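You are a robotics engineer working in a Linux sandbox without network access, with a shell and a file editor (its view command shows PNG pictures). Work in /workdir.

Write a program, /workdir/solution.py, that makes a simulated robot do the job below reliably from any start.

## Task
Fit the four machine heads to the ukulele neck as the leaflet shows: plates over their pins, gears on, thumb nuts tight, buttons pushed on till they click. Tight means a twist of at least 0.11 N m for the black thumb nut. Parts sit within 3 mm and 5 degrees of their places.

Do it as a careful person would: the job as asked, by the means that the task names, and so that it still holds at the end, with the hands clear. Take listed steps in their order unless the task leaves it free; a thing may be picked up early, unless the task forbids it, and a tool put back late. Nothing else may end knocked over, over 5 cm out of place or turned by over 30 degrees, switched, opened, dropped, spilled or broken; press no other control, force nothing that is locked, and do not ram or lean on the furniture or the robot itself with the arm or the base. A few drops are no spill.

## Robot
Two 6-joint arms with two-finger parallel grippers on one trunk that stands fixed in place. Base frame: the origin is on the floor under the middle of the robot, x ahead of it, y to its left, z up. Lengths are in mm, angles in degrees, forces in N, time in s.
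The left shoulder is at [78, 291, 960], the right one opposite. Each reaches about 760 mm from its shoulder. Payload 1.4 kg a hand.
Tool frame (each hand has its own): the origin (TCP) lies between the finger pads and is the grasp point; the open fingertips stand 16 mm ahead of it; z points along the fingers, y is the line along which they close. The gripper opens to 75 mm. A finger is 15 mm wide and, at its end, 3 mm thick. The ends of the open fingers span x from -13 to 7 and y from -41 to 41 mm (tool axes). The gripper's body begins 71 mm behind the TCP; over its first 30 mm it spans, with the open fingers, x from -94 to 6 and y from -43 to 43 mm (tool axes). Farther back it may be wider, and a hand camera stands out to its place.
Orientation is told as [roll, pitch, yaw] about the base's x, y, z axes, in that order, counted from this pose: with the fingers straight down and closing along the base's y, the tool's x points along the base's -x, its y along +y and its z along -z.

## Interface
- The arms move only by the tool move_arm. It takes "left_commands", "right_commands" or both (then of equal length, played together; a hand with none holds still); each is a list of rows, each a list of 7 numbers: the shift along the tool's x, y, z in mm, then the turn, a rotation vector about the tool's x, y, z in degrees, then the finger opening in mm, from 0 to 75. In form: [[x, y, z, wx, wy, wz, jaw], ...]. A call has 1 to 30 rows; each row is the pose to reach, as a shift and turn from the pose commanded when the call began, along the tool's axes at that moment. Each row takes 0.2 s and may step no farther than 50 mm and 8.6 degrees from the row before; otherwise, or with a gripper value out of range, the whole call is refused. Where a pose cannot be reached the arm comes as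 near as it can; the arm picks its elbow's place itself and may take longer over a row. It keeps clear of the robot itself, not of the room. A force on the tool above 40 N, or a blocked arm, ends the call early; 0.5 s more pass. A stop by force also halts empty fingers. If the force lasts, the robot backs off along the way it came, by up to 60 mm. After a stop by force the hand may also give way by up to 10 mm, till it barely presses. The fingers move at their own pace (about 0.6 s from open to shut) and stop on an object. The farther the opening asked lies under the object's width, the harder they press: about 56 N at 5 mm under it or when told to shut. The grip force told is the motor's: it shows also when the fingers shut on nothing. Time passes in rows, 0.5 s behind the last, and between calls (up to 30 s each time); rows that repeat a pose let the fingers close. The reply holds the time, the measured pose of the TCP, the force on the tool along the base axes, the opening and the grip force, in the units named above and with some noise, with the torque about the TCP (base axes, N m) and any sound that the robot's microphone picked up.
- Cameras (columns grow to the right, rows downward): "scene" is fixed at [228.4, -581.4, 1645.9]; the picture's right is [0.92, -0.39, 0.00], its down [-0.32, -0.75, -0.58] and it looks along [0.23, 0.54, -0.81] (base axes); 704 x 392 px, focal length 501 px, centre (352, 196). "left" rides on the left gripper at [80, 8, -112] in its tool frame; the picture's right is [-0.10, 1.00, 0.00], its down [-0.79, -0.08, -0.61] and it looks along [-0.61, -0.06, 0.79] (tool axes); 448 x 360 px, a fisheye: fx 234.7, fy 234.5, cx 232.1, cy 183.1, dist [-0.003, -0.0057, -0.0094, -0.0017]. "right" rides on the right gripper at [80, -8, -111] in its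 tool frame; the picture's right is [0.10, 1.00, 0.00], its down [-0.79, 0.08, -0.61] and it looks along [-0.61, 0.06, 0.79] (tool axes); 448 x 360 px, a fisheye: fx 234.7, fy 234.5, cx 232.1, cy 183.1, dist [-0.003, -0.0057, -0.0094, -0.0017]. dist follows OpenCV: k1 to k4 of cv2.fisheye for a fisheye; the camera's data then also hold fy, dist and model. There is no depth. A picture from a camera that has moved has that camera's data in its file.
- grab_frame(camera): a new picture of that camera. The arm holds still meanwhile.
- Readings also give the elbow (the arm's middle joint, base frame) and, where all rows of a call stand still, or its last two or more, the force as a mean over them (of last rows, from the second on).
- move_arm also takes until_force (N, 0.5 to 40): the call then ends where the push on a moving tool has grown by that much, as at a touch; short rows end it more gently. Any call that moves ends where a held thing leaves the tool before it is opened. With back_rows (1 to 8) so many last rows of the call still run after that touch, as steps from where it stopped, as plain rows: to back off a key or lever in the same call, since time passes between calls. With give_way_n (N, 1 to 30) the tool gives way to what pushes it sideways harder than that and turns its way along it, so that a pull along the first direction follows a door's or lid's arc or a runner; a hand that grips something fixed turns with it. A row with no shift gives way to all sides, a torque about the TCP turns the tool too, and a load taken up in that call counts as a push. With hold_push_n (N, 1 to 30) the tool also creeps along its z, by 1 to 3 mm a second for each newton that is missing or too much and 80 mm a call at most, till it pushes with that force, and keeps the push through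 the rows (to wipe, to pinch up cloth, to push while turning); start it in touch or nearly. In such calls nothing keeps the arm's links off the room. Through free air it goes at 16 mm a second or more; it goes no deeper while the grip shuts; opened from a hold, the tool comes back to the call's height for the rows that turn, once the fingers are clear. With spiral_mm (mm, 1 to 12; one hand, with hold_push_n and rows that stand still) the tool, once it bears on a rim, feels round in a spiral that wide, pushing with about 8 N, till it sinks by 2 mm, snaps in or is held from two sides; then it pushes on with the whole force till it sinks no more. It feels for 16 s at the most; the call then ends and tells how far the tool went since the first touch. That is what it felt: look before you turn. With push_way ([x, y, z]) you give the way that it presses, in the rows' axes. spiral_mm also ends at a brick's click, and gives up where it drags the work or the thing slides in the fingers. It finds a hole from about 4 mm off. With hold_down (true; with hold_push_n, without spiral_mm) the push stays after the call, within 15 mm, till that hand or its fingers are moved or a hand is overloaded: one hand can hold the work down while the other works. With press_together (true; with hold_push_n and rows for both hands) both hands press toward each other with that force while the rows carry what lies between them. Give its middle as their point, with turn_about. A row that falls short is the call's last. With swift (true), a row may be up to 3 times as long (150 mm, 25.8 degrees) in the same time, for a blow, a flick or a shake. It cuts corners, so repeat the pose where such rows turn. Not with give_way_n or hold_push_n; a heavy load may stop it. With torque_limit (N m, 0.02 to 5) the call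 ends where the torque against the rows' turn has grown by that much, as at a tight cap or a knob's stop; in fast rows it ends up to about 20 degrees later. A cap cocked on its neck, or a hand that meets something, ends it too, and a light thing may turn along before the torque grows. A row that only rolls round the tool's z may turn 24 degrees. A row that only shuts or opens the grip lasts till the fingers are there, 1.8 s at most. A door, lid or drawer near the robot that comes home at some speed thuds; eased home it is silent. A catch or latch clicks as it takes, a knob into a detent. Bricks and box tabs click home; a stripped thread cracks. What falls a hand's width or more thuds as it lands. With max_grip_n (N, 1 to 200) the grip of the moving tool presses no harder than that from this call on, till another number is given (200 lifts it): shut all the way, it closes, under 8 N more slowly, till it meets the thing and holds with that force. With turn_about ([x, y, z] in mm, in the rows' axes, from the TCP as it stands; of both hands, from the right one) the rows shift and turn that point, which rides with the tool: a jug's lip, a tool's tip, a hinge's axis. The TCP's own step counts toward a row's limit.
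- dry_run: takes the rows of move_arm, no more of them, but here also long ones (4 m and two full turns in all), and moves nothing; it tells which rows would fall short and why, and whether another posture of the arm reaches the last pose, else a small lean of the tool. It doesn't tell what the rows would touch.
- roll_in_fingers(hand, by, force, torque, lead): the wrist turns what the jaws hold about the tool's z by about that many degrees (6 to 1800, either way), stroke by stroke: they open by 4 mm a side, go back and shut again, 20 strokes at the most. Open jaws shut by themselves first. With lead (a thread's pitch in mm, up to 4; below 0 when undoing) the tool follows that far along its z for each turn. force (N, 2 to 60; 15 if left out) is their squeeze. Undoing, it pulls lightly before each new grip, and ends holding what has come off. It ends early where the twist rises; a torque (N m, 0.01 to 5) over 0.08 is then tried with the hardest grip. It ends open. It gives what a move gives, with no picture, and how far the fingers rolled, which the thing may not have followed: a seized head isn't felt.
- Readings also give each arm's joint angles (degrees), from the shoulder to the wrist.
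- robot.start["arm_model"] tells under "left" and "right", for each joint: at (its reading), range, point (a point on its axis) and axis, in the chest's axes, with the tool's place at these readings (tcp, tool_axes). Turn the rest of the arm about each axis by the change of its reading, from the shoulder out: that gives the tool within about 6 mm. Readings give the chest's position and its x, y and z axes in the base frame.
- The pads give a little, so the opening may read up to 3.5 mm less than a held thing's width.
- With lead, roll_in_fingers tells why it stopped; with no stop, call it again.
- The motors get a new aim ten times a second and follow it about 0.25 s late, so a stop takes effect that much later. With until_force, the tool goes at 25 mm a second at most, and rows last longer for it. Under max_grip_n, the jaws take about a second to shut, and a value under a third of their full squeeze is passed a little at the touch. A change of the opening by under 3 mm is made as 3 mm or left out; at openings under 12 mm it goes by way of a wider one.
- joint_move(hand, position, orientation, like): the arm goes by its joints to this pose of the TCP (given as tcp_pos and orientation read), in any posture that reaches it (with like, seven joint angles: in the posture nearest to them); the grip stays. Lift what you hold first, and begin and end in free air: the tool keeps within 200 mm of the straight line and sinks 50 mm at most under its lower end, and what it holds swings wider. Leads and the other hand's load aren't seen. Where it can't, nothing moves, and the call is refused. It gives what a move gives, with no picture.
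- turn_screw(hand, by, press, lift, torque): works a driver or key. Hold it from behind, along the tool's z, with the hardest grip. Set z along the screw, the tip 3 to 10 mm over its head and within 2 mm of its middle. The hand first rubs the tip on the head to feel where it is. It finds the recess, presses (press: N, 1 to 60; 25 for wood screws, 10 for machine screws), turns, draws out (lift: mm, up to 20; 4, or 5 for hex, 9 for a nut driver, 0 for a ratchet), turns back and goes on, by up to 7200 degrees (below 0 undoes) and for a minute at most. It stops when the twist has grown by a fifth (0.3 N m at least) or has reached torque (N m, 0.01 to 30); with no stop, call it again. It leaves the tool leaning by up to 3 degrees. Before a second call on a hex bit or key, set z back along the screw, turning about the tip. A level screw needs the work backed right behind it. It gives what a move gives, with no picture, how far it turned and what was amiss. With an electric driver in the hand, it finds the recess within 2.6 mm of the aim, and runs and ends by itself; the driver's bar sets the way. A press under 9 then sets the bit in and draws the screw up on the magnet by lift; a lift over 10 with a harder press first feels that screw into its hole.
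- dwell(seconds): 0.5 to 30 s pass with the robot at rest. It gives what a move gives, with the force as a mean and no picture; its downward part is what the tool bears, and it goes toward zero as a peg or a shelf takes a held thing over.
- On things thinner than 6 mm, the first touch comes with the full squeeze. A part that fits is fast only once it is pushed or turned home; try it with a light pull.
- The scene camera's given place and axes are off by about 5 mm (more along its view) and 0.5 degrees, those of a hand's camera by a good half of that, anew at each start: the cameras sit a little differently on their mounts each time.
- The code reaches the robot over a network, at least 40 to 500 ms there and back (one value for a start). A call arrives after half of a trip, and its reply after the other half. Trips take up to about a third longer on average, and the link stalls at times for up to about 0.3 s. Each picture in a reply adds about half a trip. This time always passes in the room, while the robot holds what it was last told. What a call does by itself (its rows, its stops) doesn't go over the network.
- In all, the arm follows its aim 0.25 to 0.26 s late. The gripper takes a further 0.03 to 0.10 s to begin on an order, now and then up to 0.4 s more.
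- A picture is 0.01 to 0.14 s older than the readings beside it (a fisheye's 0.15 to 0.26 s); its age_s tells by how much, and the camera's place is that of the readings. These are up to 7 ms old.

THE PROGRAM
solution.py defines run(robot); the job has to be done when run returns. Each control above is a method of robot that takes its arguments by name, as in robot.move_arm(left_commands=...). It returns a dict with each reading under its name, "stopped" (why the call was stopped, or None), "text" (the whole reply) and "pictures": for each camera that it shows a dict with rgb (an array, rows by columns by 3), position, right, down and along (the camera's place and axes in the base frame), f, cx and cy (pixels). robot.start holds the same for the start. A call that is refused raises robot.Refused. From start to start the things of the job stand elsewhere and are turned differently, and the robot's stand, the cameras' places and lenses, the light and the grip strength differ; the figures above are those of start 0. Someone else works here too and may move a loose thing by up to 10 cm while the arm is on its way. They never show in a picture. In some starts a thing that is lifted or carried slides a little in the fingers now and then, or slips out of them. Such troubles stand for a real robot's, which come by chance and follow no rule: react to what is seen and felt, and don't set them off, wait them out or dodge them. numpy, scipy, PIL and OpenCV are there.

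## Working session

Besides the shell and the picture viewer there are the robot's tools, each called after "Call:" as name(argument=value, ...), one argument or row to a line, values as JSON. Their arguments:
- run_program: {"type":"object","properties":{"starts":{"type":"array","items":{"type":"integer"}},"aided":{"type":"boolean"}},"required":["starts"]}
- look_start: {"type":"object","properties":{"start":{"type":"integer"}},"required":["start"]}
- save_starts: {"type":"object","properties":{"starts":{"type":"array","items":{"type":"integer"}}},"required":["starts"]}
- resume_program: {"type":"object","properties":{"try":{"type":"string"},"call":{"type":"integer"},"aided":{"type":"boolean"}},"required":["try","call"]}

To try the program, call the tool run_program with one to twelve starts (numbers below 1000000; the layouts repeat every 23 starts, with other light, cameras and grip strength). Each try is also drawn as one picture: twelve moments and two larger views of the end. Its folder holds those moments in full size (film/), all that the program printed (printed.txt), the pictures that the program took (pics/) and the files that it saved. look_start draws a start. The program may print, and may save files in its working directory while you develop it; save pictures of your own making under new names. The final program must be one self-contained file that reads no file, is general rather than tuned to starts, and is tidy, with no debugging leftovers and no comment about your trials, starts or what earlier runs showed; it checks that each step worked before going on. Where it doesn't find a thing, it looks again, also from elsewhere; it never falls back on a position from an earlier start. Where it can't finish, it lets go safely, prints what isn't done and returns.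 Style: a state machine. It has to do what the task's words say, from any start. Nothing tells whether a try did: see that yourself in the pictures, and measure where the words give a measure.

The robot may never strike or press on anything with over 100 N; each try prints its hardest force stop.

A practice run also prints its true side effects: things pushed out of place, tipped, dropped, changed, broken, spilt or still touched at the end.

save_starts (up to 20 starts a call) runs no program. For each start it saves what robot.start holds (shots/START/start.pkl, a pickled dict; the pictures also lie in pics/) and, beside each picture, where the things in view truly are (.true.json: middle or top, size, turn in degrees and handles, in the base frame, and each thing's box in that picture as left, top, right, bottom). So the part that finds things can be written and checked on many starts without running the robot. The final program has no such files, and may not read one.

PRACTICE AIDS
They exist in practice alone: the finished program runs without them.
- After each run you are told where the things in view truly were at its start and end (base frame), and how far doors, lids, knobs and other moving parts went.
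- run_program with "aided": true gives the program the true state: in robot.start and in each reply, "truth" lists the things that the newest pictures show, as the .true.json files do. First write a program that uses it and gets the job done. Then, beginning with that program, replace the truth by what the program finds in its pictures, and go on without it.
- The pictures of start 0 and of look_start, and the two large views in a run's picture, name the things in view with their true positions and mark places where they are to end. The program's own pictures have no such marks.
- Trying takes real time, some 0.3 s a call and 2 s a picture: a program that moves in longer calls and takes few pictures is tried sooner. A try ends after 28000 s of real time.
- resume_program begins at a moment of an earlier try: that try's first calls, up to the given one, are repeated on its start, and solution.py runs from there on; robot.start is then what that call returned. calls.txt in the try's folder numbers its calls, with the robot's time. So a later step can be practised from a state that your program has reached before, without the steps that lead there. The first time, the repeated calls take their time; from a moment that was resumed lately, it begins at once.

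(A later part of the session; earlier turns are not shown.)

```bash
cd /workdir && cat dev/src/80_grasp.py dev/src/82_slide.py
```

```text
# ------------------------------------------------------------------------------------- grasps

@dataclass(frozen=True)
class Kind:
    """How a kind of part is held, and where it ends in the frame of its seat."""
    name: str
    pinch: tuple  # where the pads take it, and the height of their lowest corner
    top: tuple  # where a fingertip can slide it
    width: float
    opening: float
    is_round: bool
    home: tuple
    entry: tuple  # from its home to where the fitting begins
    leeway: tuple  # how far aside, high and turned it may seem when it sits well
    threaded: float = 0  # a height over its home at which its hole is surely round the post
    margin: float = 0
    rest: float = 0  # how high over its home it comes to rest

    @property
    def turns(self):
        """The headings, told from its x axis, from which the fingers can take it."""
        return np.arange(0, 360, 15.0 if self.is_round else 180.0)


KINDS = {
    "plate": Kind("machine head plate", (0, SHAFT_Y, PLATE_THICKNESS), (0, 5, PLATE_THICKNESS), 8, 18, False,
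                  (0, 0, 0), (0, 0, 22), (2.5, 2, 4.5), 13, 2.5),
    "gear": Kind("brass gear", (0, 0, 2), (0, 0, 8), 24, 38, True,
                 (0, 0, PLATE_THICKNESS), (0, 0, 20), (2.5, 4.5, 6), 11, 2.5),
    "nut": Kind("thumb nut", (0, 0, 2), (0, 0, 10), 18, 32, True,
                (0, 0, PLATE_THICKNESS + 8), (0, 0, 11), (2.5, 2, 6), 6, 1, 6.2),
    "button": Kind("tuning button", (-1, 0, 0), (0, 0, 9), 27.5, 41, False,
                   (-43.5, SHAFT_Y, SHAFT_Z - 4.5), (-15, 0, 0), (5, 4, 12)),
}
TILTS = np.arange(-30, 46, 5.0)
HEADINGS = np.arange(0, 360, 15.0)
HOVER = 35


def grip_pose(place, heading, tilt):
    """The hand with its pads over a place and their lowest corner at its height."""
    pinch = np.stack(np.broadcast_arrays(np.interp(tilt, (0, 45), (-0.8, 2)), 0, 12), -1)
    pose = hand_pose(place, heading, tilt, pinch)
    pose[..., 2, 3] += np.asarray(place)[..., 2] - carry(pose, TOES)[..., 2].min(-1)
    return pose


@dataclass
class Grasp:
    """An arm, with the hand's heading told from the part's x axis, and its tilt."""
    arm: Arm
    turn: float
    tilt: float

    def pose(self, kind, pose):
        return grip_pose(carry(pose, KINDS[kind].pinch), yaw_of(pose) + self.turn, self.tilt)


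def awkwardness(shop, arm, ways, opening, skip=None, finished=False):
    """What speaks against each way, a list of the hand's poses; infinite where it can't be taken."""
    q = arm.model.joints_for(np.array(ways))
    spare = arm.linkage.spare(q).min(0)
    cost = np.full(spare.shape, np.inf)
    fit = spare > 4.5
    if fit.any():
        room = shop.clearance(arm, q[:, fit], opening, skip, True, finished).min(0)
        cost[fit] = np.where(room > 1, 20 / np.clip(room, 1, 15) + 20 / np.minimum(spare[fit] - 3, 25), np.inf)
    return cost


def grasp_costs(shop, part, poses, entry=(0, 0, 0), finished=False):
    """The costs of holding a part at these poses, over arm, pose, turn and tilt."""
    kind = KINDS[part.kind]
    hands = grip_pose(carry(poses, kind.pinch)[:, None, None], (yaw_of(poses)[:, None] + kind.turns)[..., None], TILTS)
    before = frame(poses[:, :3, :3] @ np.array(entry, float))[:, None, None] @ hands
    ways = [hands, raised(before, HOVER if entry[2] == 0 else 10)] + [before] * bool(entry[0])
    taste = np.abs(TILTS - 8) / 12
    if shop.on_headstock(poses[:, :3, 3]).any():
        taste = taste + 2.5 * sum(shop.crowding(hands, gap, part) for gap in (kind.width, kind.opening - 3))
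    return np.array([awkwardness(shop, arm, ways, kind.opening, part, finished) + taste for arm in shop.arms])


def taking_costs(shop, part, finished=False):
    """Like grasp_costs where the part lies, and dearer where something would hide it from the camera."""
    costs = grasp_costs(shop, part, part.pose[None], finished=finished)
    if part.parent is shop.bench:
        kind, top = KINDS[part.kind], carry(part.pose, KINDS[part.kind].top)
        hands = grip_pose(carry(part.pose, kind.pinch), (yaw_of(part.pose) + kind.turns)[:, None], TILTS)
        eyes = (raised(hands, 25) @ shop.arms[0].model.mount)[..., None, :3, 3]
        rays = top + (eyes - top) * np.linspace(0.15, 0.7, 8)[:, None]
        costs += 10 * (np.minimum(shop.distances(rays), shop.from_neck(rays)).min(-1) < 3)
    return costs


def free_spots(shop, part):
    """Bare places on the bench, well apart, where a part can be set down."""
    heights = shop.heights
    room = heights.spread(heights.bare).ravel()
    for other in shop.parts:
        if other is not part and other.parent is shop.bench:
            room = np.minimum(room, np.linalg.norm(heights.cells - other.middle[:2], axis=1) - other.shape.radius)
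    room = np.minimum(room, shop.beside_neck(np.c_[heights.cells, np.zeros(len(room))]) - 15)
    reach = np.array([np.linalg.norm(heights.cells - arm.linkage.foot[:2], axis=1) for arm in shop.arms])
    merit = np.minimum(room, part.shape.radius + 25) - 0.08 * np.abs(reach - 390).min(0) - 0.03 * reach.max(0)
    merit[room < part.shape.radius + 6] = -np.inf
    spots = []
    while len(spots) < 10 and np.isfinite(merit.max()):
        spots.append(heights.cells[merit.argmax()])
        merit[np.linalg.norm(heights.cells - spots[-1], axis=1) < 55] = -np.inf
    return np.array(spots).reshape(-1, 2)


def spot_poses(shop, part, spots, options):
    """The part's poses for options of (the spot's number, yaw)."""
    centres = np.c_[spots[options[:, 0].astype(int)], np.full(len(options), shop.bench.pose[2, 3])]
    return frame(centres) @ spin(2, options[:, 1]) @ flat(*-part.shape.middle[:2])


@dataclass
class Plan:
    """How to take a part, and the level pose to bring it to: its home, or a stop on the bench."""
    grasp: Grasp
    goal: np.ndarray
    direct: bool
    cost: float
    taking: float


def plan_move(shop, part, home, whim=0, stops=True, aside=False):
    """The cheapest grasp that gets a part home, if need be by setting it down and taking it anew.

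    A whim varies the choice, so that what has failed isn't tried in just the same way. A part that
    is moved aside goes only as far as a stop that the finished neck will leave free."""
    kind = KINDS[part.kind]

    def by_hold(costs):
        """A round part is held alike from every heading."""
        return costs.min(2, keepdims=True) if kind.is_round else costs

    taking = taking_costs(shop, part)
    taking += whim * shop.random.uniform(0, 1, taking.shape)
    fitting = grasp_costs(shop, part, home[None], kind.entry)
    goals, ending, onward = home[None], fitting, np.array([np.inf if aside else 0])
    if stops and np.isfinite(taking.min()) and (taking + by_hold(fitting) + onward).min() > 16:
        spots = free_spots(shop, part)
        poses = spot_poses(shop, part, spots, grid(np.arange(len(spots)), [0] if kind.is_round else HEADINGS))
        resting = grasp_costs(shop, part, poses, finished=aside)
        holds, rest = by_hold(resting), np.minimum(by_hold(fitting), 50 if aside else np.inf)
        for _ in range(2):
            after = (holds + rest).min((0, 2, 3)) + 4
            rest = np.minimum(rest, (holds + after[:, None, None]).min(1, keepdims=True, initial=np.inf))
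        goals, ending, onward = np.concatenate([goals, poses]), np.concatenate([fitting, resting], 1), np.append(onward, after)
    total = taking + by_hold(ending) + onward[:, None, None]
    side, goal, turn, tilt = np.unravel_index(total.argmin(), total.shape)
    swivel = kind.turns[ending[side, goal, :, tilt].argmin()] - kind.turns[turn] if kind.is_round else 0
    grasp = Grasp(shop.arms[side], kind.turns[turn], TILTS[tilt])
    return Plan(grasp, goals[goal] @ spin(2, swivel), goal == 0, total.min(), taking[side, 0, turn, tilt])


# --------------------------------------------------------------- sliding parts out of corners

@dataclass
class Slide:
    """An arm's pose with a fingertip on a part's top, that point of the tool, and the way to go."""
    arm: Arm
    hand: np.ndarray
    toe: np.ndarray
    shift: np.ndarray
    cost: float


def top_of(part):
    return carry(part.pose, (0, 0, part.shape.corners[:, 2].max()) if part.is_tipped else KINDS[part.kind].top)


def pokes(arm, place):
    """The shut hand in all manner of attitudes with its lowest corner at a place, and those corners."""
    options = grid(np.arange(-50, 71, 5), span(45, 11), span(110, 22))
    hands = spin(2, bearing(place - arm.linkage.foot)) @ spin(1, 180 - options[:, 0]) @ spin(0, options[:, 1]) @ spin(2, options[:, 2])
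    toes = SHUT_TOES[carry(hands, SHUT_TOES)[..., 2].argmin(1)]
    return frame(place) @ hands @ frame(-toes), toes


def free_shifts(shop, part):
    """Shifts along the bench by which a part meets nothing and ends on bare wood."""
    angles, lengths = np.radians(HEADINGS), np.arange(10, 201, 10)
    shifts = np.c_[np.cos(angles), np.sin(angles), 0 * angles][:, None] * lengths[:, None]
    rim = carry(part.pose, part.shape.corners)[::1 + len(part.shape.corners) // 40]
    points = np.concatenate([np.zeros((len(angles), 1, 3)), shifts], 1)[:, :, None] + rim
    local = carry(inverse(shop.neck.pose), points)
    room = np.minimum(shop.distances(points), box_distance(local[..., :2], (-30, -400), (30, 90)))
    for other in shop.parts:
        if other is not part and other.parent is shop.bench and other.trust > 0.4:
            local = carry(inverse(other.pose), points)[..., :2]
            room = np.minimum(room, box_distance(local, other.shape.corners.min(0)[:2], other.shape.corners.max(0)[:2]))
    room = room.min(-1)
    free = np.cumprod(room[:, 1:] > np.minimum(room[:, :1] - 1, 5), axis=1) > 0
    free &= shop.heights.at(shop.heights.spread(shop.heights.bare), part.middle + shifts) > part.shape.radius
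    return shifts[free & np.isin(lengths, (30, 50, 70, 100, 130, 160, 200))]


def plan_slide(shop, part):
    """The best way to slide a part, with a fingertip on its top, to where a hand can take it.

    One that lies on its side is drawn along its axis, which topples it."""
    shifts = np.outer((15, -15), part.pose[:3, 0]) if part.is_tipped else free_shifts(shop, part)
    best = Slide(None, None, None, None, np.inf)
    if not len(shifts):
        return best
    after = np.linalg.norm(shifts, axis=1) / 25 + np.max(
        [grasp_costs(shop, part, frame(shifts * share) @ part.pose, finished=True).min((0, 2, 3)) for share in (0.8, 1)], axis=0)
    after = np.minimum(after, 30 if part.is_tipped else np.inf)
    for arm in shop.arms:
        hands, toes = pokes(arm, top_of(part))
        first = awkwardness(shop, arm, [hands, raised(hands, 20)], 0, part) + (180 - lean_of(hands)) / 15
        kept = np.argsort(first)[:min(np.isfinite(first).sum(), 60)]
        for number in np.argsort(after)[:30]:
            if len(kept) and first.min() + after[number] < best.cost:
                ways = [frame(shifts[number] * share) @ hands[kept] for share in np.linspace(0, 1, 6)]
                cost = awkwardness(shop, arm, ways + [raised(ways[-1], 20)], 0, part) + first[kept] + after[number]
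                if cost.min() < best.cost:
                    best = Slide(arm, hands[kept[cost.argmin()]], toes[kept[cost.argmin()]], shifts[number], cost.min())
    return best


def drag(shop, part, plan, shift):
    """Put the fingertip on the part and draw it along. A nut is pressed behind its middle, so that it doesn't tip."""
    arm = plan.arm
    place = top_of(part) - 5 * (part.shape is SHAPES["nut"]) * unit(shift)
    hand = frame(place - carry(plan.hand, plan.toe)) @ plan.hand
    arm.glide(raised(hand, 4))
    arm.glide(hand, plan.toe, 3 * DOWN)
    note("poke", carry(inverse(part.pose) @ arm.pose, plan.toe), arm.force)  # dev
    shares = np.linspace(0, 1, int(np.linalg.norm(shift) / 5) + 2)
    q = arm.model.joints_for(frame(np.outer(shares, shift)) @ hand)
    arm.play([row + arm.strain(row, plan.toe, 3.5 * DOWN + 1.2 * unit(shift)) for row in q])
    moved = (carry(arm.pose, plan.toe) - place) * (1, 1, 0)
    note("slid", moved, shift, arm.force)  # dev
    part.shape = SHAPES[part.kind]
    lay(shop, part, frame(moved) @ part.pose, 2)
    arm.move([arm.model.q])
    arm.lift(22)


def slide(shop, part, plan):
    """Slide a part in strides, looking after each whether it has come along."""
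    goal, stride, shape = part.middle + plan.shift, 25 if part.kind == "nut" else 70, part.shape
    for _ in range(int(np.linalg.norm(plan.shift) / stride) + 3):
        left = (goal - part.middle) * (1, 1, 0)
        if np.linalg.norm(left) < 10 or part.shape is not shape:
            return
        drag(shop, part, plan, unit(left) * min(np.linalg.norm(left), stride))
        view = shop.look(plan.arm)
        if shop.shows(view, part) and not confirm(shop, view, part, 3):
            raise Missing(f"the {KINDS[part.kind].name} has not come along")


def wanted_room(shop, button, homes, most):
    """How far the leaflet should go back for a hand to bring the buttons to their homes."""
    local, costs = shop.leaflet.local, []
    for distance in np.unique(np.clip((0, 20, 32, 42), 0, max(most, 0))):
        shop.leaflet.local = local @ flat(distance, 0)
        cost = grasp_costs(shop, button, homes, KINDS["button"].entry).min((0, 2, 3)).max()
        costs.append((min(cost, 60) + 6 * (distance > 0) + distance / 10, distance))
    shop.leaflet.local = local
    return min(costs)[1]


def plan_push(shop, distance):
    """The arm and its pose with the shut fingers on the leaflet, as squarely on its middle as may be."""
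    options, way = grid(span(40, 20), (70, 100, 130), span(60, 15), (25, 38, 50)), shop.leaflet.pose[:3, 0]
    places = carry(shop.leaflet.pose @ spin(1, 30), np.c_[np.zeros(len(options)), options[:, :2]])
    hands = hand_pose(places, bearing(way) + options[:, 2], options[:, 3])
    costs = []
    for arm in shop.arms:
        q = arm.model.joints_for(frame(np.outer((-25, distance + 25), way))[:, None] @ hands)
        spare, room = arm.linkage.spare(q).min(0), shop.clearance(arm, q[0], 0)
        taste = (np.abs(options - (0, 100, 0, 38)) / (10, 30, 20, 12)).sum(1)
        costs.append(np.where((spare > 3) & (room > 15), taste + 20 / np.clip(spare, 3, 25), np.inf))
    if not np.isfinite(np.min(costs)):
        raise Trouble("no hand gets at the leaflet")
    side, option = np.unravel_index(np.argmin(costs), np.shape(costs))
    note("PUSH AT", side, options[option], distance)  # dev
    return shop.arms[side], hands[option]


def push_leaflet(shop, arm, hand, distance):
    """Push the leaflet back a little."""
    leaflet = shop.leaflet
    place, way = carry(hand, TIP), leaflet.pose[:3, 0]
    before = frame(-20 * way - 15 * DOWN) @ hand
    shop.park(shop.other(arm))
    shop.travel(arm, before, 0)
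    shop.look(arm)
    for depth in np.arange(-10, distance + 25, 5):
        arm.glide(frame(depth * way) @ hand)
        moved = (carry(arm.pose, TIP) - place) @ way
        note("LEAF", depth, moved, arm.force)  # dev
        if moved > distance - 4 or np.linalg.norm(arm.force) > 9:
            break
    leaflet.put(shop.bench, leaflet.seen_from(shop.bench) @ flat(max(moved, 0), 0), [3, 3, 0, 0, 0, 1.5])
    arm.glide(before, step=8)
    shop.measure(shop.look(arm), leaflet, 0.4)
    note("LEAFLET", twist_of(leaflet.seen_from(shop.neck)))  # dev
```

```bash
cd /workdir && cat dev/src/85_skills.py dev/src/86_stock.py
```

```text
# ------------------------------------------------------------------------------------- skills

DOWN = np.array([0.0, 0.0, -1.0])
ON_BENCH = np.array([3, 3, 0, 0, 0, 8.0])
ON_HEADSTOCK = np.array([3, 3, 2, 6, 6, 8.0])
AS_TAKEN = np.array([0.7, 0.4, 0.4, 0.8, 0.8, 1.5])
IN_HAND = {"plate": np.array([2.5, 1, 2.5, 5, 8, 5]), "gear": np.array([2.5, 1, 2.5, 3, 8, 0]),
           "nut": np.array([2.5, 1, 2.5, 1, 2.5, 0]), "button": np.array([2.5, 1, 2.5, 3, 8, 5])}
ON_SEAT = np.array([0.4, 0.4, 0.3, 0.5, 0.5, 1.5])
ON_PIN = np.array([0.5, 0.5, 0.2, 0.2, 0.2, 2.5])
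OFF_SEAT = np.array([2, 2, 5, 5, 5, 5.0])


class Missing(Trouble):
    """A part is not where it was last seen."""


def slack_of(part, slack):
    """An upright round part's turn about its own axis doesn't show."""
    return slack * (1, 1, 1, 1, 1, part.is_tipped or not KINDS[part.kind].is_round)


def lying_doubt(shop, part):
    return slack_of(part, ON_BENCH if shop.on_bench(part) else ON_HEADSTOCK)


def lay(shop, part, pose, doubt):
    """From now on the part lies near this pose: flat on the bench, or as it has fallen on the headstock."""
    part.parent, part.local = shop.bench, inverse(shop.bench.pose) @ pose
    if not shop.on_headstock(carry(pose, part.shape.middle)):
        part.local = flat(*part.local[:2, 3], 0, yaw_of(part.local))
    shop.belief.reset(part, np.zeros(6))
    shop.belief.loosen(part, doubt * lying_doubt(shop, part))


def hand_for(arm, pose):
    """The hand's pose that gives its part this pose."""
    return pose @ inverse(arm.held.seen_from(arm.model))


def touch_down(shop, arm, pose, level):
    """Lower the fingers' ends on to something at a level over the bench, and learn the hand's height."""
    toe = TOES[carry(pose, TOES)[:, 2].argmin()]
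    for _ in range(3):
        arm.glide(pose, toe, 2.5 * DOWN)
        if arm.model.pose_at(arm.aimed_joints)[2, 3] < arm.pose[2, 3] - 1.5 or arm.force[2] > 1.5:
            break
        pose = raised(pose, -3)
    above = carry(arm.pose, toe)[2] - shop.bench.pose[2, 3] - level
    if above > 4.5:
        raise Trouble("the fingers came down on top of something")
    shop.note_touch(arm.model, toe, shop.bench, level)


def pick(shop, part, grasp):
    arm, kind = grasp.arm, KINDS[part.kind]
    arm.move([arm.model.joints_for(raised(grasp.pose(part.kind, part.pose), 15 - kind.pinch[2]))], kind.opening, settle=True)
    view = shop.look(arm)
    seen = shop.measure(view, part, slack=lying_doubt(shop, part)) or shop.measure(view, part, 0.25)
    if not seen and shop.shows(view, part) and not part.is_shy:
        raise Missing(f"the {kind.name} has gone")
    if shop.on_bench(part):
        level = kind.pinch[2] * (part.kind == "plate")
        touch_down(shop, arm, raised(grasp.pose(part.kind, part.pose), level - kind.pinch[2]), level)
    arm.glide(grasp.pose(part.kind, part.pose))
    note("pick off", twist_of(inverse(grasp.pose(part.kind, part.pose)) @ arm.pose))  # dev
    arm.set_jaw(kind.width + 4, kind.width - 1, 0, 0, 0)
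    note("gap", arm.gap, arm.reply[arm.side + "_finger_force"])  # dev
    if not -4 < arm.gap - kind.width < 2.5:
        raise Trouble(f"the fingers did not close on the {kind.name}")
    take_over(arm, part, grasp.turn)


def take_over(arm, part, turn):
    """The part is in the fingers: they have centred it and turned it square."""
    kind, hand = KINDS[part.kind], arm.pose
    pinch = carry(part.pose, kind.pinch)
    pinch -= hand[:3, 1] * ((pinch - hand[:3, 3]) @ hand[:3, 1])
    heading = np.degrees(np.arctan2(-hand[0, 1], hand[1, 1]))
    pose = flat(*pinch, heading - (0 if kind.is_round else turn)) @ frame(-np.array(kind.pinch))
    arm.held, arm.hold = part, inverse(hand) @ pose
    part.put(arm.model, arm.hold, slack_of(part, AS_TAKEN))


def check_hold(shop, arm):
    """Look at the held part, and at the neck if it shows. Returns the view."""
    part = arm.held
    if not holds(arm):
        raise Missing(f"the {KINDS[part.kind].name} has slipped out")
    view = shop.look(arm)
    if part.kind == "button":
        # A button's gloss misleads every picture alike, so they must not add up against how it was taken.
        part.put(arm.model, arm.hold, AS_TAKEN)
        if not shop.measure(view, part, 0.55, 10) and shop.measure(view, part, 0.75, 10, IN_HAND[part.kind]):
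            arm.hold = part.seen_from(arm.model)
    else:
        shop.measure(view, part, 0.4, 10, IN_HAND[part.kind])
    return view


def holds(arm):
    return arm.held is not None and arm.gap > KINDS[arm.held.kind].width - 5


def let_go(shop, arm, parent, opening):
    part, arm.held = arm.held, None
    if part is not None:
        part.hand_over(parent)
    q = arm.model.q
    arm.play([q] * 5, [arm.jaw, arm.jaw, opening, opening, opening], max_grip_n=200)
    arm.lift(18)


def set_down(shop, arm, goal):
    """Lay the held part on the bench."""
    part = arm.held
    shop.travel(arm, hand_for(arm, raised(goal, 25)))
    check_hold(shop, arm)
    arm.glide(hand_for(arm, goal), carry(part.seen_from(arm.model), KINDS[part.kind].pinch), 3 * DOWN, step=4)
    note("set down at", part.seen_from(shop.bench)[2, 3], arm.force)  # dev
    let_go(shop, arm, shop.bench, KINDS[part.kind].opening)
    lay(shop, part, part.pose, 0.5)


def offset(shop, part, home):
    """The part's twist from its home, which is told in the neck's frame."""
    return twist_of(inverse(home) @ part.seen_from(shop.neck))


def line_up(shop, arm, goal):
    """Bring the held part to a pose in the neck's frame, looking and correcting."""
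    for attempt in range(4):
        view = check_hold(shop, arm)
        off = offset(shop, arm.held, goal)
        note("line up", off)  # dev
        if view.anchored and attempt and np.linalg.norm(off[:3]) < 1.8:
            return
        hand = hand_for(arm, shop.neck.pose @ goal)
        if np.linalg.norm(off[3:]) > 15 or arm.linkage.spare(arm.model.joints_for(hand)) < 1:
            raise Trouble("the part has shifted too far in the fingers")
        arm.glide(hand)


def lower(shop, arm, home, height, force=0, aside=(0, 0)):
    """Bring the held part to a height over its home and press. Returns the height that it gets to."""
    point = arm.held.seen_from(arm.model)[:3, 3]
    arm.glide(hand_for(arm, shop.neck.pose @ flat(*aside, height) @ home), point, force * DOWN)
    note("lower", height, force, offset(shop, arm.held, home), arm.force)  # dev
    return offset(shop, arm.held, home)[2]


def ring(count, radius):
    """Places to try, the first in the middle, then ever farther out."""
    turns = np.arange(count)
    return radius * np.sqrt(turns / (count - 1))[:, None] * np.c_[np.cos(2.4 * turns), np.sin(2.4 * turns)]


def thread(shop, arm, home):
    """Get the held part's hole over the tip of its post, lifting off and looking again where it misses."""
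    kind = KINDS[arm.held.kind]
    for aside in ring(7, 2.5):
        if lower(shop, arm, home, kind.threaded, 3 * (kind.name == "thumb nut"), aside) < kind.threaded + kind.margin:
            return
        lower(shop, arm, home, kind.entry[2] - 1)
        check_hold(shop, arm)
    raise Trouble(f"the {kind.name} misses its post")


def work_down(shop, arm, home, height, attempt, lean=6, press=2.0, drag=2.5):
    """Coax the held part past what it has caught on at a height."""
    angle = 2.4 * attempt
    way = arm.pose[:3, 1] * np.cos(angle) + np.cross(arm.pose[:3, 1], DOWN) * np.sin(angle)
    goal = hand_for(arm, shop.neck.pose @ raised(home, height))
    arm.coax(goal, arm.held.seen_from(arm.model)[:3, 3], press * DOWN, drag * way, lean, True)
    note("coax", attempt, offset(shop, arm.held, home), arm.force)  # dev
    return offset(shop, arm.held, home)[2]


def sink(shop, arm, home):
    """Get the held part past the shoulder of its post and down to its home."""
    kind = KINDS[arm.held.kind]
    shoulder = SHOULDER - kind.home[2]
    height = lower(shop, arm, home, shoulder - 3.5)
    for attempt in range(6):
        if height < shoulder - 2:
            return lower(shop, arm, home, 0, 3)
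        height = work_down(shop, arm, home, shoulder - 1, attempt)
    raise Trouble(f"the {kind.name} does not go down its post")


def draw_off(shop, arm, home):
    """Draw the held part back the way it went on. False if it is fast."""
    entry = np.array(KINDS[arm.held.kind].entry)
    way = (shop.neck.pose @ home)[:3, :3] @ unit(entry)
    for _ in range(2):
        left = np.linalg.norm(entry) + 4 - offset(shop, arm.held, home)[:3] @ unit(entry)
        if left < 4:
            return True
        arm.glide(arm.within_reach(frame(left * way) @ arm.pose), arm.held.seen_from(arm.model)[:3, 3])
    return offset(shop, arm.held, home)[:3] @ unit(entry) > np.linalg.norm(entry) - 4


def sits_well(shop, part, home):
    off = offset(shop, part, home)
    note("AFTER", part.kind, off)  # dev
    errors = np.linalg.norm(off[:2]), off[2] - KINDS[part.kind].rest, np.linalg.norm(slack_of(part, off)[3:])
    return np.less(errors, KINDS[part.kind].leeway).all()


def inspect(shop, arm, part, home):
    """Look at a part that was let go at its home, if need be from elsewhere too.

    Returns "seated" once a view says so, "amiss" if two views agree on that, else "unseen"."""
    rest, amiss = raised(home, KINDS[part.kind].rest), 0
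    for attempt in range(4):
        if attempt:
            poses, options = viewpoints(shop, arm, carry(shop.neck.pose @ home, (0, 0, 0)), (150, 180), 95)
            if len(poses):
                shop.travel(arm, poses[shop.random.integers(len(poses))], 50)
        part.put(shop.neck, rest, slack_of(part, ON_SEAT))
        if shop.measure(shop.look(arm), part, slack=slack_of(part, OFF_SEAT)):
            if sits_well(shop, part, home):
                return "seated"
            amiss += 1
            if amiss == 2:
                return "amiss"
    part.put(shop.neck, rest, slack_of(part, ON_SEAT))
    return "unseen"


# ------------------------------------------------------------------------------- keeping stock

LIKELY = 0.55  # the trust above which a find is taken for a part


def adopt(shop, part, find, doubt):
    part.kind, part.shape = find.kind, find.shape
    lay(shop, part, find.pose, doubt)


def take_stock(shop, views, kinds, centre, reach):
    """Note the parts that the views show round a place. Returns the likely ones among them."""
    found = []
    for find in detect(shop, views, kinds, centre, reach):
        part = shop.part_at(find.middle, find.kind)
        if part is None:
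            part = Thing(shop.belief, find.kind, find.shape, shop.bench, np.eye(4), np.zeros(6))
            shop.parts.append(part)
        elif part.parent is not shop.bench or (part.kind != find.kind and part.trust > find.support):
            continue
        part.trust = find.support
        adopt(shop, part, find, 1)
        found.append(part)
    shop.heights.leave_out(shop.loose(KINDS, 0.6))
    return [part for part in found if part.trust > LIKELY]


def look_round(shop, kinds, centre, reach, enough):
    """Take new views of the bench round a place, with one arm and then the other, until they show enough."""
    cells = bench_cells(shop)
    cells = cells[np.linalg.norm(cells[:, :2] - centre[:2], axis=1) < reach]
    wanted, views, found = np.full(len(cells), 3.0), [], []
    for arm in shop.nearest_first(centre):
        shop.park(shop.other(arm))
        views += cover(shop, arm, cells, wanted, 2 + reach // 150, shop.random.uniform(130, 190))
        found = take_stock(shop, views, kinds, centre, reach)
        note("FOUND", *[(part.kind, round(float(part.trust), 2), *part.middle[:2].round().tolist()) for part in found])  # dev
        if enough(found):
            break
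    return found


def newly_found(shop, kind, place):
    """Look round a place for parts of a kind that were not known."""
    known = shop.loose([kind])

    def new(found):
        return [part for part in found if part not in known]

    return new(look_round(shop, [kind], place, 150, new))


def confirm(shop, view, part, doubt=1):
    """Make sure from close by that a part lies where it is thought to, which way up, and how it is turned."""
    if not shop.shows(view, part):
        return part.is_shy
    seen = shop.measure(view, part, slack=doubt * lying_doubt(shop, part))
    find = appraise(shop, [view], part.kind, part.pose[:3, 3])
    note("confirm", part.kind, find.support, find.snugness, twist_of(inverse(part.pose) @ find.pose), find.shape is part.shape)  # dev
    turned = not KINDS[part.kind].is_round and abs(wrap(yaw_of(find.pose) - yaw_of(part.pose))) > 15
    if (turned or find.shape is not part.shape) and find.support > 0.7:
        adopt(shop, part, find, 0.5)
    return find.support > (0.35 if seen else 0.6) or part.is_shy


def resting_place(shop, arm):
    """A level pose on a bare spot of the bench to which the hand can bring what it holds."""
    part = arm.held
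    spots = free_spots(shop, part)
    options = grid(np.arange(len(spots)), HEADINGS)
    poses = spot_poses(shop, part, spots, options)
    hands = hand_for(arm, poses)
    cost = awkwardness(shop, arm, [hands, raised(hands, HOVER)], KINDS[part.kind].opening, part)
    if not np.isfinite(cost.min(initial=np.inf)):
        raise Trouble("there is no place to lay the part down")
    return poses[(cost + np.linalg.norm(twist_of(inverse(arm.pose) @ hands), axis=1) / 100).argmin()]
```

```bash
cd /workdir && cat dev/src/87_nut.py dev/src/88_button.py
```

```text
# ---------------------------------------------------------------------------- turning the nuts

class NutTurner:
    """Turns a thumb nut with the fingers, stroke by stroke, sweeping just over the worm."""

    STEP, OPENING, PITCH = 12, 27, 1.0
    LIGHT_GRIP = 24  # slips on the nut before it can harm the thread
    SEATED_TWIST, TIGHT_TWIST = 0.11, 0.25  # as read, with the wrist's friction in them

    def __init__(self, shop, nut, plate, seat):
        self.shop, self.nut, self.plate, self.seat = shop, nut, plate, seat
        self.turned = self.pauses = 0
        self.arm, self.tilt, self.arc = self.best_arc()
        note("ARC", self.arm.side, self.tilt, self.arc[[0, -1]])  # dev

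    @property
    def height(self):
        """How high over its home the nut is."""
        return self.nut.seen_from(self.shop.neck)[2, 3] - KINDS["nut"].home[2]

    @property
    def skew(self):
        """How far from its place the plate would carry its button."""
        return np.linalg.norm(button_home(self.shop, self.plate)[:3, 3] - carry(self.seat, KINDS["button"].home))

    def hands(self, headings, tilt, rise=0):
        level = 14 + 0.6 * np.clip(self.height, 0, 5) + rise
        return grip_pose(carry(self.shop.neck.pose @ self.seat, (0, 0, level)), headings, tilt)

    def best_arc(self):
        """The arm, the tilt and the headings, clockwise, for long strokes with an upright hand."""
        headings = np.arange(204, -205, -self.STEP)
        hands = self.hands(headings, TILTS[:, None])
        arcs = []
        for arm in self.shop.arms:
            good = awkwardness(self.shop, arm, [hands, raised(hands, 25)], self.OPENING, self.nut) < 8
            for tilt, row in zip(TILTS, good):
                for first, last in np.flatnonzero(np.diff(np.r_[0, row, 0])).reshape(-1, 2):
                    trim = max(last - first - 15, 0) // 2
                    arc = headings[first + trim:last - trim]
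                    if len(arc) > 3:
                        arcs.append((np.log(len(arc) - 2) - (tilt / 30) ** 2, arm, tilt, arc))
        if not arcs:
            raise Trouble("no hand can turn the nut")
        return max(arcs, key=lambda arc: arc[0])[1:]

    def postures(self, headings, rise=0, press=0):
        q = self.arm.model.joints_for(self.hands(headings, self.tilt, rise))
        return q + np.array([self.arm.strain(row, TIP, press * DOWN) for row in q])

    def arrive(self):
        """See the nut from both ends of the arc, which also teaches the arm's errors along it."""
        self.shop.park(self.shop.other(self.arm))
        for heading in self.arc[[-1, 0]]:
            self.shop.travel(self.arm, self.hands(heading, self.tilt, 24), self.OPENING)
            self.sight()

    def sight(self):
        """Measure the nut, and the plate, which has some play on its pin until the nut holds it."""
        view = self.shop.look(self.arm)
        self.shop.measure(view, self.nut, 0.4, slack=np.array([0, 0, 3, 0, 0, 0]))
        self.plate.put(self.shop.neck, self.seat, ON_PIN)
        self.shop.measure(view, self.plate)
        note("HEIGHT", self.height, self.turned, "skew", self.skew, offset(self.shop, self.plate, self.seat))  # dev

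    def straddle(self):
        """Have the open fingers either side of the nut, at the arc's beginning."""
        goal = self.hands(self.arc[0], self.tilt)
        for _ in range(3):
            off = carry(self.arm.pose, TIP) - carry(goal, TIP)
            note("straddle", off)  # dev
            if np.linalg.norm(off[:2]) < 2.5 and abs(off[2]) < 1.8:
                return
            self.arm.glide(goal)

    def stroke(self, grip):
        """Turn through the arc and come back open. Returns the twist at its end."""
        self.straddle()
        arm = self.arm
        rows = [arm.aimed_joints] * 5 + list(self.postures(self.arc[1:], press=1.5))
        slipped = arm.send(rows, 0, max_grip_n=grip, swift=True)
        twist, gap = arm.torque[2], arm.gap
        note("STROKE", "gap", gap, slipped, arm.force, arm.torque, arm.model.lag[5], arm.reply.get("heard"))  # dev
        self.go_back()
        if not slipped and abs(gap - KINDS["nut"].width) > 4:
            raise Missing("the thumb nut is not between the fingers")
        return np.inf if slipped else twist

    def reckon(self, angle):
        """The nut has turned by about this angle and gone down its thread with it."""
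        self.nut.local = raised(self.nut.local, -self.PITCH * angle / 360)
        self.shop.belief.loosen(self.nut, [0, 0, 0.4, 0, 0, 0])

    def go_back(self):
        arm = self.arm
        now = np.linalg.norm(self.postures(self.arc) - arm.model.q, axis=1).argmin()
        back = self.postures(np.linspace(self.arc[now], self.arc[0], now * 3 // 4 + 2), rise=4)
        rows = [arm.model.q] * 3 + list(back) + arm.rocked(self.postures(self.arc[:1]), count=7)
        arm.play(rows, self.OPENING, max_grip_n=200, swift=True)

    def back_off(self):
        """Undo a nut that has caught askew by about a turn."""
        for strokes in (360 // abs(self.arc[0] - self.arc[-1]) + 1, 0):
            self.arc = self.arc[::-1]
            self.go_back()
            for _ in range(strokes):
                self.stroke(200)

    def run_down(self):
        """Turn until the nut bears on the gear. False if the plate has to be set straight before that."""
        sweep, early = self.arc[0] - self.arc[-1], 0
        while self.turned < 4500:
            if self.height < 2.2 and self.skew > 2 and self.pauses < 2:
                self.pauses += 1
                return False
            stiff = self.stroke(self.LIGHT_GRIP) > self.SEATED_TWIST
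            self.turned += sweep
            self.reckon(0 if stiff else sweep)
            if stiff or self.turned // sweep % 2 == 0:
                self.sight()
            if self.height < (1.5 if stiff or self.turned > 3200 else -1.2):
                return True
            early = early + 1 if stiff and self.height > 3 else 0
            if early == 3:
                self.back_off()
        raise Trouble("the thumb nut does not run down")

    def tighten(self):
        """Turn with the full grip by a few degrees at a time until the twist is felt twice running."""
        self.straddle()
        arm, felt = self.arm, 0
        arm.set_jaw(20, 0, 0, 0)
        for q in self.postures(np.arange(self.arc[0], self.arc[-1], -3), press=1):
            if felt == 2 or arm.send([q]) or abs(arm.gap - KINDS["nut"].width) > 4.5:
                break
            felt = felt + 1 if arm.torque[2] > self.TIGHT_TWIST else 0
            note("TIGHTEN", arm.torque, arm.gap, arm.model.lag[5], arm.reply.get("heard"))  # dev
        if felt < 2:
            self.go_back()
        else:
            let_go(self.shop, arm, None, self.OPENING)
        return felt == 2


def plan_straightening(shop, seat):
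    """The arm and its pose with the fingers round the place where a plate's shaft should be."""
    pose = shop.neck.pose @ seat
    hands = grip_pose(carry(pose, (SHAFT_END + 6.5, SHAFT_Y, SHAFT_Z - 4)), yaw_of(pose) + np.array([[0], [180]]), TILTS)
    costs = np.array([awkwardness(shop, arm, [hands, raised(hands, HOVER)], KINDS["plate"].opening) for arm in shop.arms])
    side, turn, tilt = np.unravel_index((costs + np.abs(TILTS - 8) / 12).argmin(), costs.shape)
    return shop.arms[side] if np.isfinite(costs.min()) else None, hands[turn, tilt]


def straighten(shop, arm, hand):
    """Pinch a shaft, which turns its plate square."""
    local, opening = inverse(shop.neck.pose) @ hand, KINDS["plate"].opening
    shop.park(shop.other(arm))
    shop.travel(arm, raised(hand, 25), opening)
    for _ in range(2):
        shop.look(arm)
        arm.glide(shop.neck.pose @ local)
    note("straighten off", twist_of(inverse(shop.neck.pose @ local) @ arm.pose))  # dev
    arm.set_jaw(8, 0, 0, 0)
    note("shaft gap", arm.gap)  # dev
    let_go(shop, arm, None, opening)


# ------------------------------------------------------------------------ pushing the buttons on

class ButtonPusher:
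    """Finds the shaft with the held button's socket and pushes the button home."""

    MOUTH = -9.3  # how far from its home the button meets the shaft's end
    PUSHES = (13, 18, 24)

    def __init__(self, shop, arm, plate):
        self.shop, self.arm, self.plate, self.button = shop, arm, plate, arm.held

    @property
    def home(self):
        return button_home(self.shop, self.plate)

    @property
    def off(self):
        return offset(self.shop, self.button, self.home)

    @property
    def socket(self):
        return carry(self.button.seen_from(self.arm.model), (13.5, 0, 4.5))

    def along(self, force):
        return force * (self.shop.neck.pose @ self.home)[:3, 0]

    def hand(self, depth):
        return hand_for(self.arm, self.shop.neck.pose @ self.home @ flat(depth, 0))

    def go(self, depth, force=0):
        self.arm.glide(self.hand(depth), self.socket, self.along(force))
        note("BUTTON", depth, force, self.off, self.arm.force)  # dev
        return self.off

    def sight(self):
        self.shop.measure(check_hold(self.shop, self.arm), self.plate)
        note("SHAFT", twist_of(self.plate.seen_from(self.shop.neck)), self.off)  # dev

    def slant(self, attempt):
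        """The way to tip the button, which changes from try to try, and as much lean as the arm allows."""
        axes = (self.shop.neck.pose @ self.home)[:3, :3]
        corners = np.roll(grid([0], (0.6, -0.6), (0.8, -0.8)), -attempt, axis=0) @ axes.T
        for lean, tipping in itertools.product((7, 4, 0), corners):
            hands = np.array([leaned(self.hand(self.MOUTH + depth), self.socket, axes[:, 0], tipping, lean) for depth in (-4, 8)])
            if self.arm.linkage.spare(self.arm.model.joints_for(hands)).min() > 1.5:
                return tipping, lean
        raise Trouble("the shaft is beyond the arm's reach")

    def offer(self, attempt):
        """Set the socket askew on a corner of the shaft's end and coax it on."""
        arm, ahead = self.arm, self.along(1)
        tipping, lean = self.slant(attempt)

        def beside(depth):
            return frame(-1.4 * tipping) @ self.hand(depth)

        arm.glide(leaned(beside(self.MOUTH - 4), self.socket, ahead, tipping, lean), self.socket)
        for depth in self.MOUTH + np.array([4, 8]):
            arm.glide(leaned(beside(depth), self.socket, ahead, tipping, lean), self.socket)
            lag = ahead @ (carry(beside(depth), self.socket) - carry(arm.pose, self.socket))
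            note("askew", lean, depth, lag, arm.force)  # dev
            if lag > 2:
                break
        arm.coax(beside(depth - lag + 1.5), self.socket, 1.2 * ahead, 1.2 * tipping, lean, False)
        note("OFFER", attempt, self.off, arm.force)  # dev
        return self.off[0] > self.MOUTH + 2.5 and np.abs(self.off[1:3]).max() < 4 and self.is_captive()

    def is_captive(self):
        """Whether the shaft keeps the button from following the hand sideways."""
        hand, axes, places = self.arm.pose, (self.shop.neck.pose @ self.home)[:3, :3], []
        for way in (1, -1):
            self.arm.glide(frame(axes @ (1, 5 * way, 3 * way)) @ hand, self.socket)
            places.append(self.off[1:3])
        note("captive", places[0] - places[1])  # dev
        return np.linalg.norm(places[0] - places[1]) < 5

    def withdraw(self):
        """Back straight off the shaft, or away from beside it."""
        arm = self.arm
        arm.glide(frame(self.along(self.MOUTH - 6 - self.off[0])) @ arm.pose, self.socket)

    def enter(self):
        for attempt in range(8):
            self.sight()
            if self.offer(attempt):
                return
            self.withdraw()
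        raise Trouble("the button's socket does not find the shaft")

    def push(self):
        """Push in ever harder pulses until it clicks; without a click, try it with a light pull."""
        arm = self.arm
        self.go(-2, 2)
        for force in self.PUSHES:
            q = arm.model.joints_for(self.hand(self.off[0]))
            strain = arm.strain(q, self.socket, self.along(force))
            rising = np.linspace(0, 1, int(np.abs(strain).max() / 5) + 3)
            rows = list(q + np.outer(np.r_[rising, 1, 1, 1, rising[:0:-1], 2 / force], strain))
            arm.send(arm.between(rows[:1]) + rows[1:])
            note("PUSH", force, self.off, arm.reply.get("heard"), arm.reply["stopped"])  # dev
            if any(sound in str(arm.reply.get("heard")) for sound in ("snap", "click")):
                return
        depth = self.off[0]
        if self.go(depth - 3, -2.5)[0] < depth - 3:
            raise Trouble("the button has not clicked")


def button_home(shop, plate):
    seat = plate.seen_from(shop.neck)
    return flat(*seat[:2, 3], 0, yaw_of(seat)) @ frame(KINDS["button"].home)
```

```bash
cd /workdir && cat dev/src/90_machine.py
```

```text
# --------------------------------------------------------------------------- the state machine

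@dataclass
class Step:
    """One part to fit on one seat. Its part is the one that sits there so far."""
    kind: str
    seat: int
    part: Thing = None
    done: bool = False
    setbacks: float = 0


class Job:
    """Each state is a method that does one thing, checks it and returns the next state."""

    PATIENCE = 8

    def __init__(self, robot):
        self.shop = Shop(robot)
        self.steps = {(kind, seat): Step(kind, seat) for kind in KINDS for seat in range(len(SEATS))}
        self.step, self.arm = self.steps["plate", 0], self.shop.arms[0]
        self.part = self.plan = self.goal = self.turner = self.leaflet_place = None
        self.aside, self.mishaps, self.pushes_left = False, 0, 3

    def run(self):
        state = self.survey
        while state is not None:
            note("STATE", state.__name__)  # dev
            try:
                state = state()
            except Trouble as trouble:
                print(f"{state.__name__}: {trouble}")
                note("TROUBLE", trouble)  # dev
                state = self.after_trouble(state)

    def after_trouble(self, state):
        if state == self.finish:
            return self.report
        if state not in (self.survey, self.recover, self.put_back):
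            self.setback(1)
            return self.recover
        self.mishaps += 1
        if self.mishaps >= 4:
            return self.finish
        return self.survey if state == self.survey else self.recover

    def setback(self, weight):
        if not self.aside:
            self.step.setbacks += weight
        if self.part is not None:
            self.part.balks += weight

    @property
    def home(self):
        """Where the present step's part belongs, in the neck's frame."""
        plate = self.steps["plate", self.step.seat].part
        if self.step.kind == "button" and plate is not None:
            return button_home(self.shop, plate)
        return SEATS[self.step.seat] @ frame(KINDS[self.step.kind].home)

    def is_due(self, step):
        below = list(KINDS)[:list(KINDS).index(step.kind)]
        return not step.done and step.setbacks < self.PATIENCE and all(self.steps[kind, step.seat].done for kind in below)

    def lacking(self, kind):
        return sum(step.kind == kind and step.part is None for step in self.steps.values())

    def likeliest(self, kind, trust=LIKELY):
        """The loose parts of a kind that are still needed."""
        return sorted(self.shop.loose([kind], trust), key=lambda part: 0.05 * part.balks - part.trust)[:self.lacking(kind)]

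    def is_in_the_way(self, part):
        """A part that has fallen on the headstock is, and one that the shafts will shut in."""
        shop = self.shop
        if not shop.on_bench(part):
            return part.balks < 6
        return not shop.fitted and part.balks < 2 and shop.beside_neck(part.middle) < 45 and taking_costs(shop, part, True).min() > 14

    # ---- getting ready

    def survey(self):
        shop = self.shop

        def unsure():
            return [kind for kind in KINDS if len(shop.loose([kind], 0.6)) < self.lacking(kind)]

        survey(shop)
        take_stock(shop, shop.survey, KINDS, shop.neck.pose[:3, 3], 480)
        if unsure():
            look_round(shop, unsure(), shop.neck.pose[:3, 3], 480, lambda found: not unsure())
        note("SURVEYED", *[(part.kind, round(float(part.trust), 2), *part.middle[:2].round().tolist()) for part in shop.parts])  # dev
        shop.heights, self.leaflet_place = Heights(shop), shop.leaflet.middle
        return self.choose

    def make_room(self):
        """The leaflet may stand too close behind the neck for a hand to get at the far shafts. It may go back by 42 mm."""
        shop = self.shop
        homes = shop.neck.pose @ np.array(SEATS[2:]) @ frame(KINDS["button"].home)
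        most = 42 - np.linalg.norm(shop.leaflet.middle - self.leaflet_place)
        distance = sum(wanted_room(shop, button, homes, most) for button in self.likeliest("button")[:1])
        self.pushes_left = self.pushes_left - 1 if distance else 0
        if distance:
            self.arm, hand = plan_push(shop, distance)
            push_leaflet(shop, self.arm, hand, distance)
        return self.choose

    def choose(self):
        """Take up the next step, once what is in the way has been moved aside."""
        shop, self.mishaps = self.shop, 0
        if self.pushes_left:
            return self.make_room
        cramped = [part for kind in KINDS for part in self.likeliest(kind) if self.is_in_the_way(part)]
        self.aside = bool(cramped)
        if cramped:
            self.part = min(cramped, key=lambda part: taking_costs(shop, part).min())
            self.step = self.steps[self.part.kind, 0]
            return self.approach
        step = self.step = next((step for step in self.steps.values() if self.is_due(step)), None)
        if step is None:
            return self.finish
        self.part, self.goal = step.part, self.home
        if step.part is not None:
            return self.check

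        def bother(part):
            direct = plan_move(shop, part, shop.neck.pose @ self.home, stops=False).cost
            return min(direct, 40) + min(taking_costs(shop, part).min(), 30) + 10 * (part.balks - part.trust)

        self.part = min(self.likeliest(step.kind, LIKELY if step.setbacks < 3 else 0.4), key=bother, default=None)
        return self.search if self.part is None else self.approach

    # ---- finding

    def search(self):
        """No part of the kind is known any more: look over the whole bench again."""
        self.setback(1)
        if not look_round(self.shop, [self.step.kind], self.shop.neck.pose[:3, 3], 480, bool):
            self.setback(2)
            print(f"search: no {KINDS[self.step.kind].name} is to be seen")
        return self.choose

    def approach(self):
        """Hover over the part and make sure of its kind and its pose."""
        shop, part = self.shop, self.part
        if self.step.setbacks >= self.PATIENCE and not self.aside:
            return self.choose
        shop.heights.leave_out([part] if part.trust > LIKELY else [])
        plan = self.plan = plan_move(shop, part, shop.neck.pose @ self.home, int(part.balks), aside=self.aside)
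        note("PLAN", part.kind, "aside" if self.aside else self.step.seat, part.middle, plan.grasp.arm.side, plan.grasp.turn, plan.grasp.tilt, plan.direct, plan.cost, plan.taking, plan.goal[:3, 3], yaw_of(plan.goal))  # dev
        taking = plan.taking if np.isfinite(plan.cost) and not part.is_tipped else np.inf
        if taking > 25 and (shop.on_bench(part) or part.is_tipped):
            way_out = plan_slide(shop, part)
            note("SLIDE", way_out.cost, way_out.shift)  # dev
            if way_out.cost < taking + 5:
                self.plan = way_out
                return self.slide_out
        if not np.isfinite(taking):
            raise Trouble(f"no hand can take the {KINDS[part.kind].name}")
        return self.hover(plan.grasp.arm, raised(plan.grasp.pose(part.kind, part.pose), HOVER), KINDS[part.kind].opening) or self.pick

    def hover(self, arm, pose, opening):
        """Go over the part and look. Returns the state to go on with if it doesn't lie as planned."""
        shop, part, before, shape = self.shop, self.part, self.part.pose, self.part.shape
        self.arm = arm
        shop.park(shop.other(arm))
        shop.travel(arm, pose, opening)
        if part.parent is shop.bench and not confirm(shop, shop.look(arm), part):
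            return self.find_again
        change = twist_of(inverse(before) @ part.pose)
        if np.linalg.norm(change[:3]) > 15 or abs(change[5]) > 12 or part.shape is not shape:
            self.setback(0.25)
            return self.choose if self.aside else self.approach
        return None

    def find_again(self):
        """The part does not show where it was: look round that place. If it is there after all, it is shy."""
        shop, part, place = self.shop, self.part, self.part.middle
        self.setback(0.5)
        shop.parts.remove(part)
        self.part = None
        for other in newly_found(shop, part.kind, place):
            other.balks = part.balks
            other.is_shy = np.linalg.norm(other.middle - place) < 8 and other.trust > 0.6
        return self.choose

    # ---- moving parts

    def slide_out(self):
        """No hand gets round the part where it lies: slide it out with a fingertip."""
        self.setback(0.5)
        instead = self.hover(self.plan.arm, raised(self.plan.hand, 22), 0)
        if instead is None:
            slide(self.shop, self.part, self.plan)
        return instead or self.choose

    def pick(self):
        shop, plan, is_round = self.shop, self.plan, KINDS[self.part.kind].is_round
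        self.goal = plan.goal @ spin(2, plan.grasp.turn * is_round)
        if plan.direct:
            self.goal = self.home @ spin(2, yaw_of(inverse(shop.neck.pose @ self.home) @ self.goal) * is_round)
        pick(shop, self.part, plan.grasp)
        if self.step.part is self.part:
            self.step.part = None
            if not draw_off(shop, self.arm, self.home):
                self.goal = self.home
                return self.release
        self.arm.move([self.arm.model.joints_for(self.arm.within_reach(raised(self.arm.pose, HOVER)))], step=12)
        check_hold(shop, self.arm)
        return self.bring if plan.direct else self.restage

    def restage(self):
        """Lay the part down where it can be taken in a better way."""
        set_down(self.shop, self.arm, self.goal)
        self.setback(0.4)
        return self.choose if self.aside else self.approach

    def bring(self):
        shop, arm = self.shop, self.arm
        entry = self.goal @ frame(KINDS[self.part.kind].entry)
        shop.travel(arm, hand_for(arm, shop.neck.pose @ raised(entry, 12)))
        line_up(shop, arm, entry)
        return self.push_on if self.part.kind == "button" else self.put_on

    # ---- fitting

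    def put_on(self):
        thread(self.shop, self.arm, self.goal)
        if self.part.kind != "nut":
            sink(self.shop, self.arm, self.goal)
        return self.release

    def push_on(self):
        pusher = ButtonPusher(self.shop, self.arm, self.steps["plate", self.step.seat].part)
        pusher.enter()
        pusher.push()
        self.goal = pusher.home
        return self.release

    def release(self):
        self.step.part = self.part
        self.shop.fitted.add((self.step.kind, self.step.seat))
        let_go(self.shop, self.arm, self.shop.neck, KINDS[self.part.kind].opening - 3)
        return self.check

    def check(self):
        """See whether the part sits in its place. If it sits amiss, take it again."""
        shop, part = self.shop, self.part
        verdict = inspect(shop, self.arm, part, self.goal)
        if verdict == "amiss":
            print(f"check: the {KINDS[part.kind].name} sits amiss")
            self.setback(1)
            return self.approach
        if verdict == "unseen" and any(other.trust > 0.65 for other in newly_found(shop, part.kind, part.middle)):
            print(f"check: the {KINDS[part.kind].name} has come off")
            self.setback(1)
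            shop.parts.remove(part)
            self.step.part = None
            return self.choose
        if part.kind == "nut":
            self.turner = NutTurner(shop, part, self.steps["plate", self.step.seat].part, SEATS[self.step.seat])
            return self.run_down
        self.step.done = True
        return self.choose

    def run_down(self):
        self.arm = self.turner.arm
        self.turner.arrive()
        return self.tighten if self.turner.run_down() else self.straighten

    def straighten(self):
        """The plate has turned on its pin: set it square while the nut is still loose."""
        arm, hand = plan_straightening(self.shop, SEATS[self.step.seat])
        if arm is not None:
            self.arm = arm
            straighten(self.shop, arm, hand)
        return self.run_down

    def tighten(self):
        if not any(self.turner.tighten() for _ in range(3)):
            raise Trouble("the thumb nut does not get tight")
        self.turner.sight()
        self.step.done = True
        return self.choose

    # ---- troubles and the end

    def recover(self):
        """Free the hand, and lay down or find again what it held."""
        shop, arm = self.shop, self.arm
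        if holds(arm):
            return self.put_back
        lost = arm.held is not None
        if lost or shop.clearance(arm, arm.model.q, arm.gap) < 8:
            let_go(shop, arm, shop.bench, max(arm.gap, KINDS[self.step.kind].opening))
        if lost:
            lay(shop, self.part, self.part.pose, 1)
        return self.find_again if self.part is not None and self.part.parent is shop.bench and (lost or self.part.balks > 1) else self.choose

    def put_back(self):
        """Take the held part off the neck, if it comes off, and lay it on the bench."""
        shop, arm = self.shop, self.arm
        if np.linalg.norm(offset(shop, self.part, self.home)[:3]) < 25 and not draw_off(shop, arm, self.home):
            return self.release
        arm.lift(15)
        set_down(shop, arm, resting_place(shop, arm))
        return self.choose

    def finish(self):
        for arm in self.shop.arms:
            if holds(arm):
                set_down(self.shop, arm, resting_place(self.shop, arm))
            self.shop.park(arm)
        return self.report

    def report(self):
        undone = [f"{KINDS[step.kind].name} {step.seat + 1}" for step in self.steps.values() if not step.done]
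        print("Not done: " + ", ".join(undone) if undone else "All four machine heads are fitted.")


def run(robot):
    Job(robot).run()
```

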